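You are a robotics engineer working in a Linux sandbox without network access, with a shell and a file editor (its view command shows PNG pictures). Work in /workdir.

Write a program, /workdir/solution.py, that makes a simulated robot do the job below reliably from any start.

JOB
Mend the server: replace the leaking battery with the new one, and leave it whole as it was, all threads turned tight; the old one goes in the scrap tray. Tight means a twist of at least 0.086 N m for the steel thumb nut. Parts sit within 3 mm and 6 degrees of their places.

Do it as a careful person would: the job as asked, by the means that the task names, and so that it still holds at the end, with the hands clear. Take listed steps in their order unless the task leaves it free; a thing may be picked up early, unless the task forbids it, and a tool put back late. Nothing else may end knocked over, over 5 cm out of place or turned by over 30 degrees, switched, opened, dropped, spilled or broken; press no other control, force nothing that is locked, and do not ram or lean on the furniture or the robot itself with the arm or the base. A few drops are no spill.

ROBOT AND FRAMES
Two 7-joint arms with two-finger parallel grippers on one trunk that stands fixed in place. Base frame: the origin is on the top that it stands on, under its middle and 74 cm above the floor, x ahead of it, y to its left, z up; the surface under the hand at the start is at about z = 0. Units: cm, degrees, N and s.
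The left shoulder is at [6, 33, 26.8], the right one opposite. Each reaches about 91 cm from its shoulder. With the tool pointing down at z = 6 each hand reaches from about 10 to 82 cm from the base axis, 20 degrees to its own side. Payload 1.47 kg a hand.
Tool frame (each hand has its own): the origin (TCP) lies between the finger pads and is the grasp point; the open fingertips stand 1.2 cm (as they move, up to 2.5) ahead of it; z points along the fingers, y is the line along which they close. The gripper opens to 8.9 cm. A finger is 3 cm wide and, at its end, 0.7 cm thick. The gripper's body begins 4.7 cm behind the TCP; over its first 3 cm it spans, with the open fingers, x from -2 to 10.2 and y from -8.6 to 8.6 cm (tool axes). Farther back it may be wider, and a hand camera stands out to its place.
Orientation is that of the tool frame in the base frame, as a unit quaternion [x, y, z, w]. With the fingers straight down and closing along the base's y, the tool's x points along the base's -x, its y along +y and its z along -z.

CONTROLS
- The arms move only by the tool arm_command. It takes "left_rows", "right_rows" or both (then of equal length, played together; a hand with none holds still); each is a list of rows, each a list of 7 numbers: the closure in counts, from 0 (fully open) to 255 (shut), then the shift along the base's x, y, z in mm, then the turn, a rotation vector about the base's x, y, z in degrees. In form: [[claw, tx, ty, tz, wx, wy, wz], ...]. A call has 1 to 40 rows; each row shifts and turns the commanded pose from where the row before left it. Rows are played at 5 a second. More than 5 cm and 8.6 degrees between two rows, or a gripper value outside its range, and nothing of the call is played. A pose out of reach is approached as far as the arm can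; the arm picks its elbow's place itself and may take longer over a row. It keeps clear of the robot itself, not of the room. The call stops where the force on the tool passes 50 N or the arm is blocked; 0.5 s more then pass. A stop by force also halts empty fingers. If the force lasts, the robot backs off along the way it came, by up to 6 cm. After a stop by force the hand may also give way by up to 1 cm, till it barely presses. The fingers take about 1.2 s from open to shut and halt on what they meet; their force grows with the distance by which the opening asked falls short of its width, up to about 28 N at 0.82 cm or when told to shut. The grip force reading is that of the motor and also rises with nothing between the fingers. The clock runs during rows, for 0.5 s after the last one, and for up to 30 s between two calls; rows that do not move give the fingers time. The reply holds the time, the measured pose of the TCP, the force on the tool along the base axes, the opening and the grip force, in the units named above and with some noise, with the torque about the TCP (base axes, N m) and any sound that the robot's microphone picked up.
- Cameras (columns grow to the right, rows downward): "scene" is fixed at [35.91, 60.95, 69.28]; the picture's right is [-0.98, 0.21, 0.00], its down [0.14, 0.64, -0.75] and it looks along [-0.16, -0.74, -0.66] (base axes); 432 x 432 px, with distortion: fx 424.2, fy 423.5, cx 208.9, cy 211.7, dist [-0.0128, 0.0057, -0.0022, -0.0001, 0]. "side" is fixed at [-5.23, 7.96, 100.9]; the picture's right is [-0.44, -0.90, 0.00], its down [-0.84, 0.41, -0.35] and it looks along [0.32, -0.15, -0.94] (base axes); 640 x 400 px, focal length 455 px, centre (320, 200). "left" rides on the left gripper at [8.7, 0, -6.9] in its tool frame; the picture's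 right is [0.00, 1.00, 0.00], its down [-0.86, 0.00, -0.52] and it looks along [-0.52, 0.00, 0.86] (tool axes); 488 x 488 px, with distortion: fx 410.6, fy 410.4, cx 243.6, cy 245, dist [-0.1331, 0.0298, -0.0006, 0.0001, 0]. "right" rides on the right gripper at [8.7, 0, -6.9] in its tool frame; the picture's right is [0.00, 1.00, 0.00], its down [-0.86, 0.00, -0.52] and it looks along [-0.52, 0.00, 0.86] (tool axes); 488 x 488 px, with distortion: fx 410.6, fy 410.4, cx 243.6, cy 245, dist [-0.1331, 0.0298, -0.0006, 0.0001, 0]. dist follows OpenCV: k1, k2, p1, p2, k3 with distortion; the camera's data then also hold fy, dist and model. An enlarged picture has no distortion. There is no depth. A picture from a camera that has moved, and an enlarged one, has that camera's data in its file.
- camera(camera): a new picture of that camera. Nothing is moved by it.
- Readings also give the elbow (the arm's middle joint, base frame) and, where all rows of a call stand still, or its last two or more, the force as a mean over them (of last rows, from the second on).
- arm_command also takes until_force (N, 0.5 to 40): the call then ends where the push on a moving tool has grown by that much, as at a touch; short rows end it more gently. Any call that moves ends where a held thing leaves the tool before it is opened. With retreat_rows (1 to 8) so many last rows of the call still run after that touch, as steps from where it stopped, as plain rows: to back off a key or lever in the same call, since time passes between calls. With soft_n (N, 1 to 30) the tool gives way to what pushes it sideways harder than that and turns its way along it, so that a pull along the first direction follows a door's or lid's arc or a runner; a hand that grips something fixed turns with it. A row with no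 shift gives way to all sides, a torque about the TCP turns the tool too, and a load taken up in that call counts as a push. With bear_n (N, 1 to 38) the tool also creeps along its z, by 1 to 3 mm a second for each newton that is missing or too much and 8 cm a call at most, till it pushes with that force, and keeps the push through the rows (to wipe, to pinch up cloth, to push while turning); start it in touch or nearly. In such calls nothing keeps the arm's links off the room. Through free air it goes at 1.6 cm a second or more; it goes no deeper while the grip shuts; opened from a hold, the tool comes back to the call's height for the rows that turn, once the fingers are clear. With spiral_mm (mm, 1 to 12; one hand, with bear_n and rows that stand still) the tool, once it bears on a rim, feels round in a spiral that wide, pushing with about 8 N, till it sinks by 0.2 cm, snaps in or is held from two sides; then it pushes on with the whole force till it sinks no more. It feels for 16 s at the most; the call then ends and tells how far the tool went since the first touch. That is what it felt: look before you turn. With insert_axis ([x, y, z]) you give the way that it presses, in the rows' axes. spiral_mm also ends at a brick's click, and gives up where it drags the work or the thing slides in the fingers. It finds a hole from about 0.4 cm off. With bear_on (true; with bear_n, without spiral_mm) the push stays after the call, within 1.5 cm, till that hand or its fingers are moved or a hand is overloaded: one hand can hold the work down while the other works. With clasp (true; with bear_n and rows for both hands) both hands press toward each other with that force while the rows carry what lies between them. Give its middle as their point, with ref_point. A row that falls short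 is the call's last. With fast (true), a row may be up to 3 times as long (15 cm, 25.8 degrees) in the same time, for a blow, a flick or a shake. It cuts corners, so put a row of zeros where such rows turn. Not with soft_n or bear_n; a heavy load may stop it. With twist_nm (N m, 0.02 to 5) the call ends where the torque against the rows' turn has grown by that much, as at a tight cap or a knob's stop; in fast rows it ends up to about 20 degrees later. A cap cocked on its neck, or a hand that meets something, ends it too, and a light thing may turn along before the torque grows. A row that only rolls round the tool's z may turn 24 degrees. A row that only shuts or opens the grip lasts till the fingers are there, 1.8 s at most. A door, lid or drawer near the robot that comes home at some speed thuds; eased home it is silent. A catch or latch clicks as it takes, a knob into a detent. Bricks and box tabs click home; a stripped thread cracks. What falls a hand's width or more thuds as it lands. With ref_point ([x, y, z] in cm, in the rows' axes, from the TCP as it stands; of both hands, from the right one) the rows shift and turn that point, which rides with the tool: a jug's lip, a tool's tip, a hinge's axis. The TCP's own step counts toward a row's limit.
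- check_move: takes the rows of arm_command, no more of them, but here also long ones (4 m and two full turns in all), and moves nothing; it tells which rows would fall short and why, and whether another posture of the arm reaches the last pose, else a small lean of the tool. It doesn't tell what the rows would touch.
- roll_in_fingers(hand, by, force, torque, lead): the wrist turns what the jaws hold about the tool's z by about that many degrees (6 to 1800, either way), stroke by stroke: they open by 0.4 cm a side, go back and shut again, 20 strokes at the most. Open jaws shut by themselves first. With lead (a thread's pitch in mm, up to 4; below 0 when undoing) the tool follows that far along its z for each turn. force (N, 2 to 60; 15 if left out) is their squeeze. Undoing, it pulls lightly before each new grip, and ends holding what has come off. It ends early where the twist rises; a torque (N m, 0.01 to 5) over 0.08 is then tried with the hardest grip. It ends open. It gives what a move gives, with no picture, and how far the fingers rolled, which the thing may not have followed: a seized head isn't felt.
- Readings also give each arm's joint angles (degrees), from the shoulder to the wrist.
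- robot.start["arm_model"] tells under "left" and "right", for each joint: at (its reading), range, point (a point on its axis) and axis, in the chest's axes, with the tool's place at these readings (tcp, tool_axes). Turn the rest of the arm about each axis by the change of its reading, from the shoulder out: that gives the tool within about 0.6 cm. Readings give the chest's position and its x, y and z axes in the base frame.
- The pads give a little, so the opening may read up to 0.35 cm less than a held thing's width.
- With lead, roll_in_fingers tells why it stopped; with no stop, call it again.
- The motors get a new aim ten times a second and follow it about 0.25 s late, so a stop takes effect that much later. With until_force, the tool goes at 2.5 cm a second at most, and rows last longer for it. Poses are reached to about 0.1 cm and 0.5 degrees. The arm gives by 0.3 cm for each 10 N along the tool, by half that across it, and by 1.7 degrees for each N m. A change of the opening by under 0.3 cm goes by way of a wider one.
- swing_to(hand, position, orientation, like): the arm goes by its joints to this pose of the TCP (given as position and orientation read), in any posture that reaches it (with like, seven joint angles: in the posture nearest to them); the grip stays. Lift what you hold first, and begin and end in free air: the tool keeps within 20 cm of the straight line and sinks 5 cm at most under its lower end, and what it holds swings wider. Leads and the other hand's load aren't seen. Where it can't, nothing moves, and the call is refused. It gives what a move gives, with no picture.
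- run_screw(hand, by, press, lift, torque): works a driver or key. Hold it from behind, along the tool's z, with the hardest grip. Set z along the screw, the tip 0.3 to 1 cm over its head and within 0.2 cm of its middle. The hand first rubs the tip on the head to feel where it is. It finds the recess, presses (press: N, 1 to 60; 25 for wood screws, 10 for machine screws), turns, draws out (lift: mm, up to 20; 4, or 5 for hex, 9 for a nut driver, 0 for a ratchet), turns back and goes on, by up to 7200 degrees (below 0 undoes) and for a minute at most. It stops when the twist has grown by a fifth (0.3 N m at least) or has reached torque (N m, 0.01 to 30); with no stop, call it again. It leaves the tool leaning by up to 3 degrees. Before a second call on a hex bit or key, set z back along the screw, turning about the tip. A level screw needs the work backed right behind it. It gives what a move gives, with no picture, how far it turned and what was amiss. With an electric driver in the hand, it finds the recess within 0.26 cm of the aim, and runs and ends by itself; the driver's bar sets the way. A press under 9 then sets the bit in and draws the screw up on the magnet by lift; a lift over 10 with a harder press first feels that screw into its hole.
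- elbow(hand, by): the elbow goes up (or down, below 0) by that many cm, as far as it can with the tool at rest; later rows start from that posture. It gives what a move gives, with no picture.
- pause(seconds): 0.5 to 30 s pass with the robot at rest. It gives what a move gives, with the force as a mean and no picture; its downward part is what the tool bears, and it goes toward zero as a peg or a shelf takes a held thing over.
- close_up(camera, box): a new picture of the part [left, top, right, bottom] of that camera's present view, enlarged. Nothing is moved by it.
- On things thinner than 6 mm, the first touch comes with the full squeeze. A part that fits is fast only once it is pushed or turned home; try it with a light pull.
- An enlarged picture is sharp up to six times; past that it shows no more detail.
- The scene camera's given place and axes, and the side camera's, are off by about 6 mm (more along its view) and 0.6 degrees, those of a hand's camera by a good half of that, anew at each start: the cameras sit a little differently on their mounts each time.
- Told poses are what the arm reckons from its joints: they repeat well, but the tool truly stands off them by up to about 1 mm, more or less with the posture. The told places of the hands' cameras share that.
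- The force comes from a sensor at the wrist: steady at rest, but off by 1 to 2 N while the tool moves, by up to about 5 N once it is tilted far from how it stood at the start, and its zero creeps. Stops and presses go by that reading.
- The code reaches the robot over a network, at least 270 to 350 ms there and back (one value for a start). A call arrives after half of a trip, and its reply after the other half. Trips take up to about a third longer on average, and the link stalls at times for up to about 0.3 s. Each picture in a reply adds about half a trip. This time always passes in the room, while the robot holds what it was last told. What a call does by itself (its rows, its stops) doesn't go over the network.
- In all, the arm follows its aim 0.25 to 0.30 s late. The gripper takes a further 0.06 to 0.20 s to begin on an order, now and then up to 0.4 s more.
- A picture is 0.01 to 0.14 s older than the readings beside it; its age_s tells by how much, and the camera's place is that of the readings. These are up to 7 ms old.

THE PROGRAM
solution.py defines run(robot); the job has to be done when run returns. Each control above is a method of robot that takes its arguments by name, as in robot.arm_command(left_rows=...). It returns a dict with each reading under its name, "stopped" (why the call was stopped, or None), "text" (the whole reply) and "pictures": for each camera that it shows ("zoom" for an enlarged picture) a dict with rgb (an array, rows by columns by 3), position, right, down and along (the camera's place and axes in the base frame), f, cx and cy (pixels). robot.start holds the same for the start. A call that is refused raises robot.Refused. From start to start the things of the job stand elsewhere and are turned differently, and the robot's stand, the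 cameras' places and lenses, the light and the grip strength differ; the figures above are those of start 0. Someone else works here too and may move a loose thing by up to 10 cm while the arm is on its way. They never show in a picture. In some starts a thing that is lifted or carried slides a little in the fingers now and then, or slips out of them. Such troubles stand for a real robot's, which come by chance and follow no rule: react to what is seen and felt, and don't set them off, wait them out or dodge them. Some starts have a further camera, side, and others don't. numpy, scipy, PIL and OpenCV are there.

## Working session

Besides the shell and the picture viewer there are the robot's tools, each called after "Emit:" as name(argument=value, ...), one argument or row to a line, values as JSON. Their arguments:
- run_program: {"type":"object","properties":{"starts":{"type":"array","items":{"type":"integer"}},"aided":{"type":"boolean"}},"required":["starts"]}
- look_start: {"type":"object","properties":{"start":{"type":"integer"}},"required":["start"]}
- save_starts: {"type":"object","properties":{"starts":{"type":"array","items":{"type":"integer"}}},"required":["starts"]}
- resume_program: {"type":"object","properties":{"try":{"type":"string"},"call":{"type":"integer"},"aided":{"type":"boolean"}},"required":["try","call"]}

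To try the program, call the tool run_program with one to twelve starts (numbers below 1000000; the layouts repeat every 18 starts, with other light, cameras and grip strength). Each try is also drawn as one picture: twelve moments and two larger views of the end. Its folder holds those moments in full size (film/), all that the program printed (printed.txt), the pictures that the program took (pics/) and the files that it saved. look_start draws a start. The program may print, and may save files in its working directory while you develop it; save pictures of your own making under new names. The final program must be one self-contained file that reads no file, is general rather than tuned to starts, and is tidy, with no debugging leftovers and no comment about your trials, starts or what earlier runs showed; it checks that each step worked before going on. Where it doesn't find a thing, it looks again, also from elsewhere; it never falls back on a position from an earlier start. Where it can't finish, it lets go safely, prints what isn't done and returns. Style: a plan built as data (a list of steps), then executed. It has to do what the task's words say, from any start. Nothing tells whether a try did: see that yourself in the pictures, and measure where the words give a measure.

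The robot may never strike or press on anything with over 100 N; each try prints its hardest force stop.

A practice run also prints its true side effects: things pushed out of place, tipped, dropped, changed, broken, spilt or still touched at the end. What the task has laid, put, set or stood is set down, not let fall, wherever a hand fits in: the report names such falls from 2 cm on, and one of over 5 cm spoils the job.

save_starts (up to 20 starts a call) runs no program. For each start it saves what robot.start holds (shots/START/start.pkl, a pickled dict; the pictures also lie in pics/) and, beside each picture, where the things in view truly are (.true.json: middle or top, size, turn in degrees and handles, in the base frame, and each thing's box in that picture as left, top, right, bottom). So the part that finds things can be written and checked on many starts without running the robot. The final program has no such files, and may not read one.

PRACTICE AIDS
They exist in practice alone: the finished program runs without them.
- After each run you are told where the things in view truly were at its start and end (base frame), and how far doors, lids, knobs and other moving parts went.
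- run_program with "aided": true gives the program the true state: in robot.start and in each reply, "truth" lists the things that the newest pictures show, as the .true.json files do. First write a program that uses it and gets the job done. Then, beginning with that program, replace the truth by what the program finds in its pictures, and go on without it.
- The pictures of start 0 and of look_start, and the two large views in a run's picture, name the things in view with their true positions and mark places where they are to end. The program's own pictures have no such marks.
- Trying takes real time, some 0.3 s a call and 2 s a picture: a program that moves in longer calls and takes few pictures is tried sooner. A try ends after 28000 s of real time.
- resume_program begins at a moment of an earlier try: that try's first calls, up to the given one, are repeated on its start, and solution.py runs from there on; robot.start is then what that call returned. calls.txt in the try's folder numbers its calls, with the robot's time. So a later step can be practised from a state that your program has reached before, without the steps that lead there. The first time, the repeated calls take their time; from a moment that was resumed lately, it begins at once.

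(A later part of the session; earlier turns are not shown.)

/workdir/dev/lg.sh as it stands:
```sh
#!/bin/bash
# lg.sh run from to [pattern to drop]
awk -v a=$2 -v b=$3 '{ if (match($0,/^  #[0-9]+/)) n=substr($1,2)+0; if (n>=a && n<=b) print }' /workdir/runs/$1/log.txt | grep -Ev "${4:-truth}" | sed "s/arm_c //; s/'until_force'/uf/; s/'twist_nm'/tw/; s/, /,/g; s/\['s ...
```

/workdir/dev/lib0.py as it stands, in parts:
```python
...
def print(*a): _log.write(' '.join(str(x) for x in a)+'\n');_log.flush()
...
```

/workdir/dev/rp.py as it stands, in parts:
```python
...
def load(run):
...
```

```bash
cd /workdir; ls runs/039_start19 | head; cat runs/039_start19/printed.txt | cut -c1-600; grep -l leant runs/03[2-9]*/log.txt; for f in $(grep -l leant runs/03[2-9]*/log.txt); do echo $f; grep leant $f | cut -c1-260 | head -3; done; for f in runs/039*/log.txt; do grep -c " elbow " $f; done
```

```text
bench.pkl
bench0.pkl
calls.txt
film
film.png
log.txt
pics
printed.txt
solution.py
views.pkl
setbacks: ['#313 the left arm did not get there', '#320 the new battery is not where it was', '#656 the new battery is not where it was'] cpu 347 wall 2838
runs/038_start14/log.txt
runs/038_start24/log.txt
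runs/038_start33/log.txt
runs/039_start19/log.txt
runs/038_start14/log.txt
  #1124 t2196 arm_c l 37 {'until_force': 6.0} <48.66 30.70 2.89 y-32.5 T149.5> w 3.6 F [0.7, 0.7, 1.5] Tz 0.1 q [-17, 35, 29, 108, -28, 73, -5] el [26, 37, 48]  ['the left wrist leant on something, up to 4 N']
runs/038_start24/log.txt
  #946 t2010 arm_c r 18  <42.28 -21.78 26.86 y118.2 T179.8> w 8.84 F [-0.4, -1.2, 0.7] Tz -0.02 q [88, -39, -56, 127, -32, 80, -72] el [10, -49, 51] STOP in row 12 (right hand): the arm was blocked (forearm on something outside); the commanded pose is now  ['t
  #963 t2039 arm_c r 18  <41.73 -22.43 26.88 y143.5 T179.2> w 8.84 F [-0.6, -1.2, 0.4] Tz -0.01 q [85, -39, -53, 128, -32, 79, -98] el [9, -49, 52] STOP in row 15 (right hand): the arm was blocked (forearm on something outside); the commanded pose is now  ['th
  #1748 t3742 arm_c l 9  <49.31 32.47 10.44 y-35.7 T150.3> w 3.56 F [-0.2, 2.4, -2.3] Tz 0.16 q [36, 73, -70, 68, -140, -94, 120] el [32, 20, 34] STOP in row 9 (left hand): the arm was blocked; the commanded pose is now the measured one ['the left forearm lean
runs/038_start33/log.txt
  #698 t1508 arm_c r 7  <42.17 -68.61 10.53 y-59.0 T150.1> w 5.11 F [0.5, 0.1, 0.2] Tz 0.04 q [-9, 57, -61, 78, 42, 102, -13] el [31, -42, 41]  ['the right wrist leant on something, up to 5 N']
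  #707 t1523 arm_c r 5 {'until_force': 9.0} <45.37 -60.30 5.11 y-59.3 T128.1> w 3.74 F [0.8, -0.2, -0.7] Tz -0.06 q [60, 74, -68, 137, 141, 17, -54] el [25, -11, 33] STOP in row 5 (right hand): the arm was blocked; the commanded pose is now the measured one ['
runs/039_start19/log.txt
  #455 t969 arm_c r 18  <36.22 -2.30 26.98 y-164.8 T179.9> w 8.86 F [0.5, -0.3, 0.5] Tz 0.01 q [141, -54, -68, 116, -48, 91, -111] el [26, -43, 46]  ['the right upper arm leant on something, up to 22 N', 'stops so far: 1, the hardest at 50 N']
  #456 t971 elbow r 0  <36.21 -2.30 26.94 y-164.9 T179.8> w 8.86 F [0.7, -0.6, 0.9] Tz 0.01 q [84, -11, -36, 120, -7, 70, -144] el [9, -35, 56]  ['right hand out of reach, approached as far as the arm can: row 1', 'the right upper arm leant on something, up to
11
4
8
8
29
14
11
9
```

```bash
cd /workdir/dev; grep -n "truth" ../runs/039_start15/log.txt | awk -F'#' '{split($2,a," "); if (a[1]>340 && a[1]<420) print}' | cut -c1-600 | tail -4; python - <<'E'
import pickle,numpy as np,cv2
h,m=pickle.load(open('../runs/039_start15/bench0.pkl','rb'))
h2,m=pickle.load(open('../runs/039_start15/bench.pkl','rb'))
im=np.concatenate([h[::-1,::-1],h2[::-1,::-1]],0)
im=cv2.applyColorMap((im*7).astype(np.uint8),cv2.COLORMAP_JET)
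im=cv2.resize(im,None,fx=4,fy=4,interpolation=cv2.INTER_NEAREST)
for x,y in [(25.9,-56.8),(24,-65.4)]:
    cv2.circle(im,(int((180-(y+100))*4),int((95-(x+15))*4)),4,(255,255,255),-1)
cv2.imwrite('../view/a.png',im)
E
```

```text
470:  #386 truth [('servbase', [22.8, -21.4, 4.4], -78.0, 0), ('newbatt', [24.0, -65.3, 3.2], 90.0, 8), ('battclam', [30.9, -57.6, 0.9], 118.0, 90), ('mainboar', [36.1, 4.6, 1.1], 60.0, 0), ('drivboar', [14.0, -3.5, 0.8], -120.0, 0), ('servcove', [23.9, 10.5, 4.7], -180.0, 0), ('thumnut', [32.0, -9.5, 0.7], 147.0, 0), ('thumnut', [22.0, -5.5, 0.7], 139.0, 0), ('scratray', [14.9, -51.8, 1.5], -28.0, 0), ('boxfile', [64.5, -80.0, 18.0], -90.0, 0)]
489:  #401 truth [('servbase', [22.8, -21.4, 4.4], -78.0, 0), ('newbatt', [23.9, -65.3, 1.0], 90.0, 0), ('battclam', [30.9, -57.6, 0.9], 118.0, 90), ('mainboar', [36.1, 4.6, 1.1], 60.0, 0), ('drivboar', [14.0, -3.5, 0.8], -120.0, 0), ('servcove', [23.9, 10.5, 4.7], -180.0, 0), ('thumnut', [32.0, -9.5, 0.7], 147.0, 0), ('thumnut', [22.0, -5.5, 0.7], 139.0, 0), ('scratray', [14.9, -51.8, 1.5], -28.0, 0), ('boxfile', [64.5, -80.0, 18.0], -90.0, 0)]
501:  #412 truth [('servbase', [22.8, -21.4, 4.4], -78.0, 0), ('newbatt', [23.9, -65.3, 1.0], 90.0, 0), ('mainboar', [36.1, 4.6, 1.1], 60.0, 0), ('drivboar', [14.0, -3.5, 0.8], -120.0, 0), ('servcove', [23.9, 10.5, 4.7], -180.0, 0), ('thumnut', [32.0, -9.5, 0.7], 147.0, 0), ('thumnut', [22.0, -5.5, 0.7], 139.0, 0), ('scratray', [14.9, -51.8, 1.5], -28.0, 0)]
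507:  #416 truth [('servbase', [22.8, -21.4, 4.4], -78.0, 0), ('newbatt', [23.9, -65.4, 3.8], 90.0, 90), ('battclam', [30.9, -57.6, 0.9], 118.0, 90), ('mainboar', [36.1, 4.6, 1.1], 60.0, 0), ('drivboar', [14.0, -3.5, 0.8], -120.0, 0), ('servcove', [23.9, 10.5, 4.7], -180.0, 0), ('thumnut', [32.0, -9.5, 0.7], 147.0, 0), ('thumnut', [22.0, -5.5, 0.7], 139.0, 0), ('scratray', [14.9, -51.8, 1.5], -28.0, 0)]
```

View /workdir/view/a.png

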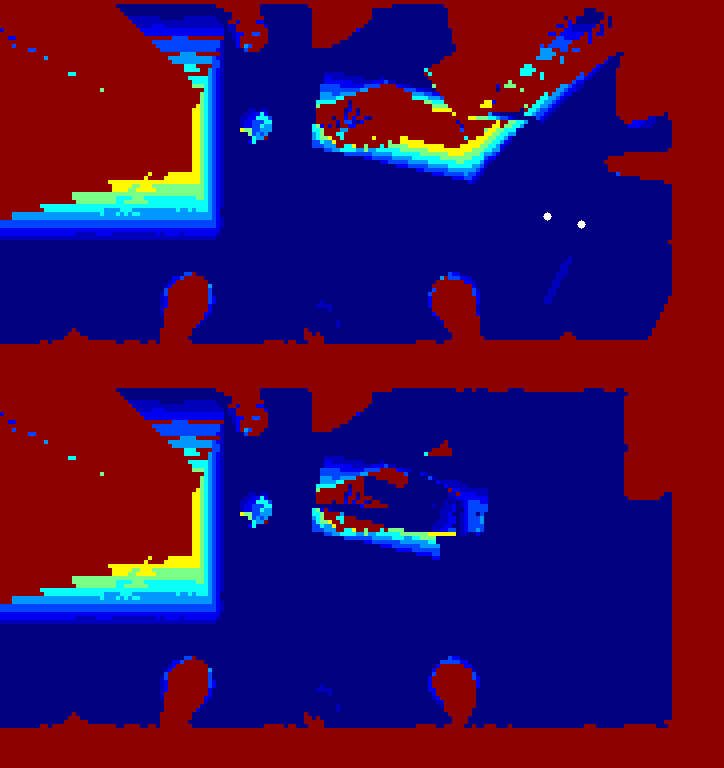

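View /workdir/runs/039_start15/film.png

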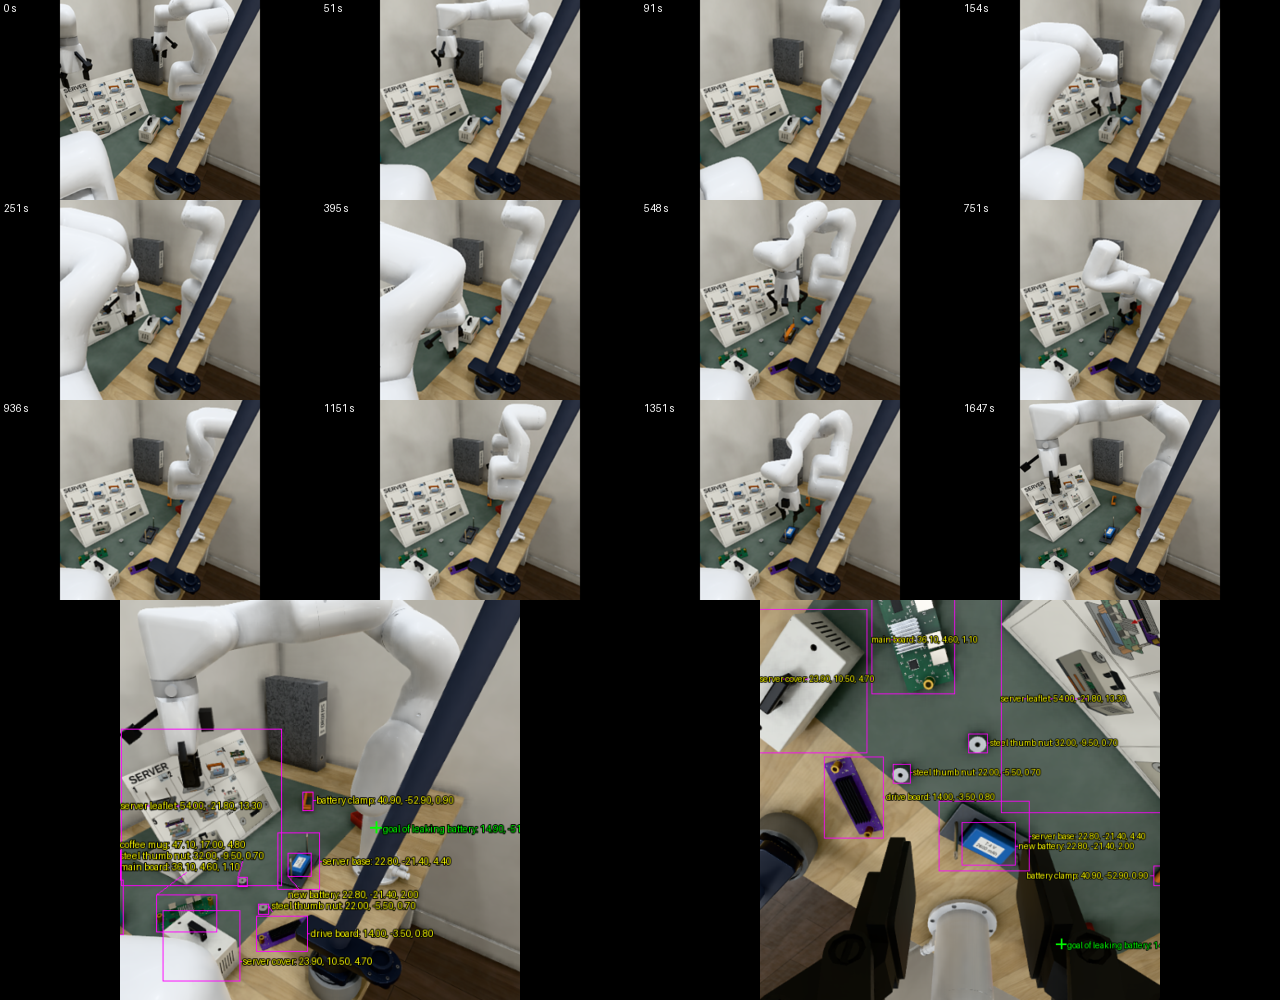

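```bash
cd /workdir/dev; grep -n "set_down\|STEP\|SETBACK\|found" ../runs/039_start15/log.txt | cut -c1-160; grep "truth" ../runs/039_start15/log.txt | python -c "
import sys,re
last={}
for l in sys.stdin:
    n=l.split()[0]
    for name,c,y,t in eval(l.split('truth')[1]):
        if name=='thumnut': continue
        if name not in last or max(abs(a-b) for a,b in zip(c,last[name]))>0.5: print(n,name,c,y,t)
        last[name]=c
" | tail -32
```

```text
1:== STEP find the server, the new battery and the scrap tray call 0
56: = found <22.67 -21.53 -0.02 y102.5 t0.0,0.0> -> None 
61: = found <14.83 -51.82 -0.01 y151.8 t-0.0,-0.0> -> None 
67: = found <21.12 -37.00 -0.00 y164.6 t-0.0,0.0> -> None 
98:== STEP unscrew the left nut and lay it aside call 95
135: > set_down left nut <32.00 -9.49 0.00 y60.0 t0.0,0.0>
149:== STEP unscrew the right nut and lay it aside call 140
193: > set_down right nut <22.00 -5.43 0.00 y60.0 t0.0,0.0>
205:== STEP lay the cover aside call 190
224: > set_down cover <24.00 10.57 0.00 y180.0 t0.0,0.0>
236:== STEP lay the drive board aside call 213
257: > set_down drive board <14.00 -3.37 0.00 y-120.0 t0.0,0.0>
269:== STEP lay the main board aside call 238
288: > set_down main board <36.00 4.62 0.00 y60.0 t0.0,0.0>
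300:== STEP lay the battery clamp aside call 261
348: > set_down battery clamp <32.00 -49.37 0.00 y120.0 t0.0,0.0>
360:== STEP put the leaking battery in the scrap tray call 320
388: > set_down leaking battery <14.79 -51.45 0.28 y-28.1 t0.0,0.0>
405:== STEP flip battery call 354
437: > set_down new battery <24.00 -65.39 0.00 y90.0 t0.0,0.0>
441:!! SETBACK the right hand met something
447: > set_down new battery <24.00 -65.39 0.00 y90.0 t0.0,0.0>
451:!! SETBACK the right hand met something
457: > set_down new battery <24.00 -65.39 0.00 y90.0 t0.0,0.0>
461:!! SETBACK the right hand met something
467: > set_down new battery <24.00 -65.39 0.00 y90.0 t0.0,0.0>
504: > set_down new battery <24.94 -65.39 1.85 y90.0 T90.0>
555: = found <24.93 -65.30 1.94 y-89.5 T90.6> -> None 
574: > set_down new battery <26.00 -65.39 1.90 y-150.0 T180.0>
630: = found <25.98 -65.28 1.85 y-152.2 T177.9> -> None 
631:== STEP put in the new battery call 511
649: > set_down new battery <31.53 -62.20 1.85 y-30.0 T90.0>
701: = found <31.52 -62.28 3.66 y-29.9 T89.6> -> None 
720: > set_down new battery <24.00 -65.39 0.00 y90.0 t0.0,0.0>
777: = found <23.96 -65.35 0.00 y-90.7 t0.0,0.0> -> None 
824:== STEP put back the battery clamp call 659
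833:!! SETBACK the battery clamp is not where it was
890: = found <33.09 -56.24 0.99 y-60.9 T91.8> -> None 
909: > set_down battery clamp <40.00 -53.33 0.00 y-60.0 t0.0,0.0>
973: = found <39.60 -53.61 1.10 y-61.3 T92.9> -> None 
987:!! SETBACK the hand met something on its way to the battery clamp
1005:!! SETBACK the hand met something on its way to the battery clamp
1021:!! SETBACK the hand met something on its way to the battery clamp
#54 penpot [71.5, 18.0, 4.9] -90.0 0
#70 scratray [14.9, -51.8, 1.5] -28.0 0
#193 drivboar [22.8, -21.5, 6.8] -78.0 0
#207 servcove [23.9, 10.6, 6.8] -180.0 0
#217 battclam [22.8, -21.4, 2.4] -78.0 0
#217 servcove [23.9, 10.5, 4.7] -180.0 0
#232 drivboar [14.0, -3.4, 2.9] -120.0 0
#250 leakbatt [22.8, -21.4, 2.0] -78.0 0
#254 mainboar [36.0, 4.6, 12.6] 60.0 0
#254 drivboar [14.0, -3.5, 0.8] -120.0 0
#269 mainboar [36.1, 4.6, 1.1] 60.0 0
#314 battclam [32.0, -49.3, 3.4] 120.0 0
#341 leakbatt [13.0, -55.3, 12.3] -28.0 0
#345 leakbatt [14.9, -51.4, 5.3] -28.0 0
#354 leakbatt [14.9, -51.5, 1.4] -28.0 0
#357 battclam [30.4, -57.4, 1.4] 119.0 0
#386 newbatt [24.0, -65.3, 3.2] 90.0 8
#386 boxfile [64.5, -80.0, 18.0] -90.0 0
#401 newbatt [23.9, -65.3, 1.0] 90.0 0
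#416 newbatt [23.9, -65.4, 3.8] 90.0 90
#426 newbatt [24.0, -65.4, 1.9] 90.0 90
#472 newbatt [25.9, -65.3, 2.9] -152.0 178
#482 newbatt [26.0, -65.5, 1.0] -152.0 180
#527 newbatt [32.0, -61.4, 4.1] -30.0 92
#584 newbatt [24.0, -65.4, 2.8] 89.0 1
#595 newbatt [24.0, -65.4, 1.0] 89.0 0
#595 battclam [31.8, -57.0, 0.9] 119.0 90
#647 newbatt [30.6, -19.7, 18.1] -78.0 0
#650 newbatt [22.7, -21.4, 11.1] -78.0 0
#659 newbatt [22.8, -21.4, 2.0] -78.0 0
#719 battclam [40.2, -53.3, 4.4] -60.0 2
#731 battclam [40.9, -53.0, 0.9] -61.0 90
```

```bash
cd /workdir/dev; W=250 ./lg.sh 039_start15 700 790 'sightings|truth|camer|calibr|fit|colour_sh'
```

```text
  #701 t1444 r 18  <24.27 -55.48 13.08 y165.2 T179.6> w 8.85 F [0.5,0.3,0.8] Tz -0.01 q [-46,-28,-5,161,-4,47,147] el [-1,-27,55]  
 = views_round battery clamp 13.00 -1 -> v690,694,698,702 
 = run -> (<33.09 -56.24 0.99 y-60.9 T91.8> 0.57) (5.2s)
 = found <33.09 -56.24 0.99 y-60.9 T91.8> -> None 
 = choose battery clamp -> inf True None None None False 
 = choose battery clamp -> 22.44 False rightN G1.6 <40.00 -53.33 0.00 y-60.0 t0.0,0.0> False (5.5s)
 > adopt rightN
 > inspect battery clamp <34.54 -61.40 3.11 y-150.8 T148.2>
  #704 t1457 r 1  <24.29 -55.48 13.07 y165.2 T179.7> w 8.85 F [0.5,0.2,0.5] Tz -0.01 q [-46,-28,-5,161,-4,47,147] el [-1,-27,55]  
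  #705 t1462 r 9 {uf: 9.0} <32.73 -57.82 8.20 y-150.9 T180.0> w 8.85 F [0.6,0.2,0.7] Tz -0.01 q [-35,-5,-8,150,-1,35,109] el [8,-35,56]  
 > grasp battery clamp G1.6
  #707 t1465 r 1  <32.72 -57.82 8.20 y-150.9 T180.0> w 3.08 F [0.7,0.2,0.7] Tz -0.01 q [-35,-5,-8,150,-1,35,109] el [8,-35,56]  
  #709 t1467 r 2  <32.71 -57.81 7.95 y-150.9 T179.9> w 3.08 F [0.7,0.1,0.5] Tz -0.01 q [-35,-4,-8,150,-1,35,109] el [8,-35,56]  
  #710 t1470 r 7 {uf: 9.0} <33.38 -62.04 6.34 y-150.7 T148.1> w 3.08 F [0.7,0.4,0.9] Tz -0.01 q [-47,7,-12,142,53,44,48] el [11,-40,55]  
  #712 t1473 r 9 {uf: 6.0} <34.67 -61.32 3.22 y-150.7 T148.1> w 3.08 F [0.8,0.3,1.1] Tz -0.01 q [-46,12,-10,141,60,40,43] el [13,-42,54]  
  #713 t1475 r 1  <34.66 -61.33 3.24 y-150.7 T148.1> w 1.65 F [0.8,0.3,1.3] Tz -0.01 q [-46,12,-10,141,60,40,43] el [13,-42,54]  
  #715 t1478 r 5 {uf: 5} <34.64 -61.33 4.79 y-150.7 T148.1> w 1.65 F [0.8,0.3,0.7] Tz -0.01 q [-46,10,-11,142,57,41,46] el [12,-41,55]  
 = lifts -> True 
 > set_down battery clamp <40.00 -53.33 0.00 y-60.0 t0.0,0.0>
 > poise <40.00 -53.33 0.00 y-60.0 t0.0,0.0> 3.61
  #717 t1485 r 31  <35.51 -49.91 4.56 y30.0 T157.6> w 1.65 F [0.5,0.3,0.6] Tz -0.02 q [-19,-4,-16,159,53,24,-114] el [8,-35,56]  
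  #718 t1487 r 6 {uf: 9.0} <35.52 -49.90 3.96 y29.7 T119.8> w 1.65 F [0.8,0.4,1.4] Tz -0.02 q [-35,15,-26,153,84,67,-165] el [15,-42,54]  
 = HOLD battery clamp <0.24 5.22 2.47 y90.0 T120.0> change [0. 0. 0. 0. 0. 0.] None
  #721 t1490 r 3 {uf: 9.0} <35.57 -49.90 4.73 y29.8 T119.9> w 1.65 F [0.8,0.2,1.2] Tz 0.0 q [-35,13,-26,153,83,67,-164] el [14,-41,54]  
  #722 t1491 r 2 {uf: 9.0} <35.58 -49.90 4.73 y29.8 T119.9> w 1.65 F [0.7,0.2,1.2] Tz -0.01 q [-35,13,-26,153,83,67,-164] el [14,-41,54]  
  #723 t1493 r 2 {uf: 9.0} <35.46 -49.96 4.61 y29.8 T119.9> w 1.65 F [1.0,0.3,1.4] Tz 0.0 q [-35,13,-26,153,83,67,-164] el [14,-41,54]  
  #724 t1494 r 1  <35.45 -49.95 4.61 y29.8 T119.9> w 1.65 F [1.0,0.3,1.4] Tz 0.01 q [-35,13,-26,153,83,67,-164] el [14,-41,54]  
  #725 t1498 r 31 {uf: 3.0} <35.44 -49.97 2.55 y29.8 T119.9> w 1.65 F [0.7,0.2,1.8] Tz -0.01 q [-36,18,-25,152,85,68,-168] el [16,-43,53] STOP in row 16 (right hand): the force on the tool changed by as much as was asked; the commanded pose now  
 = lower <40.00 -53.33 0.00 y-60.0 t0.0,0.0> -0.90 -> 1.51 
  #726 t1500 r 1  <35.43 -49.94 2.54 y29.8 T119.9> w 3.05 F [0.8,0.6,1.5] Tz -0.04 q [-36,18,-25,152,86,68,-168] el [16,-43,53]  
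  #727 t1501 r 2  <33.13 -51.21 4.43 y29.8 T119.8> w 3.05 F [1.0,0.5,1.6] Tz -0.02 q [-38,14,-29,153,78,69,-165] el [14,-42,54]  
 > find battery clamp
 > views_round battery clamp 27
 > adopt rightN
  #730 t1510 r 38  <32.89 -53.34 27.06 y180.0 T179.7> w 8.79 F [0.7,0.5,0.5] Tz -0.01 q [-78,-34,33,135,19,75,125] el [6,-20,54]  
  #734 t1516 r 18  <41.70 -60.08 27.09 y-75.3 T179.5> w 8.79 F [0.6,0.2,0.7] Tz 0.0 q [-64,-6,25,116,2,70,36] el [9,-34,56]  
  #738 t1522 r 16  <46.64 -51.47 27.05 y14.8 T179.7> w 8.79 F [0.7,0.4,0.4] Tz -0.01 q [-56,-7,30,116,3,69,-42] el [9,-32,56]  
  #742 t1528 r 18  <36.37 -47.24 27.10 y120.1 T179.6> w 8.79 F [0.6,0.4,0.5] Tz -0.02 q [-40,-29,12,136,7,72,-152] el [-1,-26,55]  
 = views_round battery clamp 27 -> v731,735,739,743 
 = run -> (<39.65 -53.60 0.91 y-61.2 T92.7> 0.64) (5.3s)
 > views_round battery clamp 12.82 -1
 > adopt rightN
  #746 t1537 r 6  <38.19 -46.31 15.24 y120.2 T179.6> w 8.79 F [0.5,0.2,0.3] Tz -0.01 q [-38,-18,15,148,6,50,-148] el [3,-29,56]  
  #747 t1539 r 2 {uf: 9.0} <38.21 -46.33 12.91 y120.1 T179.5> w 8.79 F [0.6,0.5,0.5] Tz -0.02 q [-38,-15,15,150,6,45,-147] el [5,-30,56]  
  #751 t1545 r 18  <48.42 -50.50 12.89 y15.2 T179.7> w 8.79 F [0.5,0.6,0.4] Tz -0.01 q [-41,6,18,128,-3,47,-35] el [13,-37,55]  
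  #755 t1550 r 16  <43.44 -59.12 12.93 y-75.0 T179.7> w 8.79 F [0.6,0.5,0.5] Tz -0.02 q [-42,5,7,128,-1,47,41] el [12,-38,56]  
  #759 t1556 r 18  <34.67 -52.32 12.94 y179.9 T179.7> w 8.79 F [0.8,0.5,0.3] Tz -0.01 q [-43,-15,9,150,4,45,143] el [5,-30,56]  
 = views_round battery clamp 12.82 -1 -> v748,752,756,760 
 = run -> (<39.60 -53.61 1.10 y-61.3 T92.9> 0.52) (5.5s)
 = found <39.60 -53.61 1.10 y-61.3 T92.9> -> None 
 = choose battery clamp -> inf True None None None False 
 = choose battery clamp -> 21.25 False rightN G1.6 <48.00 -61.33 0.00 y-120.0 t0.0,0.0> False (6.0s)
 > adopt rightN
 > inspect battery clamp <38.22 -48.41 3.18 y28.6 T147.1>
  #762 t1571 r 4  <35.11 -52.31 12.45 y-164.6 T179.7> w 8.79 F [0.4,0.5,0.4] Tz -0.02 q [-41,-14,8,150,3,44,129] el [5,-31,57]  
  #763 t1577 r 27 {uf: 9.0} <40.02 -51.83 8.27 y28.7 T179.8> w 8.79 F [0.4,0.5,0.4] Tz -0.02 q [-24,-1,-5,145,0,36,-57] el [10,-35,56]  
 > grasp battery clamp G1.6
  #765 t1580 r 1  <40.02 -51.83 8.28 y28.6 T179.8> w 3.0 F [0.4,0.6,0.4] Tz -0.02 q [-24,-1,-5,145,0,36,-57] el [10,-35,56]  
  #767 t1584 r 11  <39.43 -47.63 12.09 y28.6 T147.6> w 3.0 F [-0.7,-0.2,2.1] Tz -0.02 q [-17,8,6,127,-22,72,-28] el [15,-35,55]  
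  #769 t1586 r 24 {uf: 6.0} <39.48 -47.53 11.22 y28.9 T147.7> w 3.0 F [0.7,0.4,0.5] Tz -0.01 q [-17,9,6,127,-23,71,-27] el [15,-35,55] STOP in row 5 (right hand): the force on the tool changed by as much as was asked; the commanded pose now l 
!! SETBACK the hand met something on its way to the battery clamp
 > recover
  #770 t1587 r 1  <39.43 -47.58 11.22 y28.9 T147.1> w 3.92 F [0.6,0.5,0.5] Tz 0.0 q [-17,9,6,127,-23,72,-27] el [16,-35,55]  
  #771 t1588 r 2  <40.36 -47.00 12.87 y28.9 T147.1> w 3.92 F [0.5,0.5,0.3] Tz 0.0 q [-16,9,6,124,-22,74,-28] el [15,-35,55]  
 = choose battery clamp -> inf True None None None False 
 = choose battery clamp -> 22.13 False rightN G1.6 <28.00 -41.33 0.00 y0.0 t0.0,0.0> False (6.1s)
 > adopt rightN
 > inspect battery clamp <43.35 -57.54 3.21 y28.8 T147.1>
  #773 t1597 r 2  <40.42 -47.09 12.38 y28.8 T154.9> w 8.85 F [0.6,0.3,0.3] Tz 0.0 q [-18,4,5,130,-19,66,-31] el [13,-35,56]  
  #774 t1603 r 8 {uf: 9.0} <41.35 -54.02 8.89 y29.1 T179.4> w 8.85 F [0.6,0.6,0.6] Tz -0.01 q [-25,2,-6,140,0,38,-59] el [12,-36,56]  
 > grasp battery clamp G1.6
  #776 t1605 r 1  <41.35 -54.04 8.88 y29.1 T179.4> w 3.05 F [0.6,0.7,0.5] Tz -0.02 q [-25,2,-6,140,0,38,-59] el [12,-36,56]  
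  #778 t1607 r 2  <41.37 -54.08 8.57 y29.0 T179.4> w 3.05 F [0.4,0.5,0.5] Tz -0.02 q [-25,3,-6,140,0,38,-60] el [12,-36,56]  
  #779 t1611 r 8 {uf: 9.0} <44.67 -56.86 6.26 y29.0 T146.6> w 3.05 F [0.4,0.5,0.4] Tz 0.0 q [-12,28,-9,111,-23,67,-36] el [24,-38,50]  
  #781 t1614 r 10 {uf: 6.0} <44.21 -57.19 4.66 y28.9 T146.6> w 3.08 F [0.3,0.5,1.1] Tz 0.02 q [-13,29,-9,112,-23,64,-36] el [24,-38,50] STOP in row 8 (right hand): the force on the tool changed by as much as was asked; the commanded pose now l 
!! SETBACK the hand met something on its way to the battery clamp
 > recover
  #782 t1615 r 1  <44.17 -57.08 4.67 y29.0 T146.6> w 3.95 F [0.4,0.5,0.5] Tz 0.0 q [-13,29,-9,112,-23,64,-36] el [24,-38,50]  
  #783 t1617 r 2  <44.96 -56.64 6.29 y28.8 T146.3> w 3.95 F [0.4,0.4,0.5] Tz 0.0 q [-12,28,-9,110,-23,67,-36] el [24,-38,50]  
 = choose battery clamp -> inf True None None None False 
 = choose battery clamp -> 28.25 False rightN G1.6 <48.00 -61.33 0.00 y-120.0 t0.0,0.0> False (5.9s)
 > adopt rightN
 > inspect battery clamp <38.31 -48.38 3.18 y28.9 T147.1>
  #785 t1627 r 11  <37.51 -53.23 5.92 y28.6 T179.4> w 8.85 F [0.5,0.6,0.3] Tz -0.03 q [-27,1,-5,149,-1,30,-60] el [11,-36,56]  
 > grasp battery clamp G1.6
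  #787 t1630 r 1  <37.53 -53.23 5.91 y29.0 T179.4> w 3.08 F [0.5,0.6,0.4] Tz -0.02 q [-27,1,-5,149,-1,30,-61] el [11,-36,56]  
  #789 t1634 r 12  <39.37 -47.58 13.32 y28.6 T146.6> w 3.08 F [0.4,0.4,0.2] Tz -0.01 q [-19,7,8,126,-23,75,-28] el [15,-35,55]  
```

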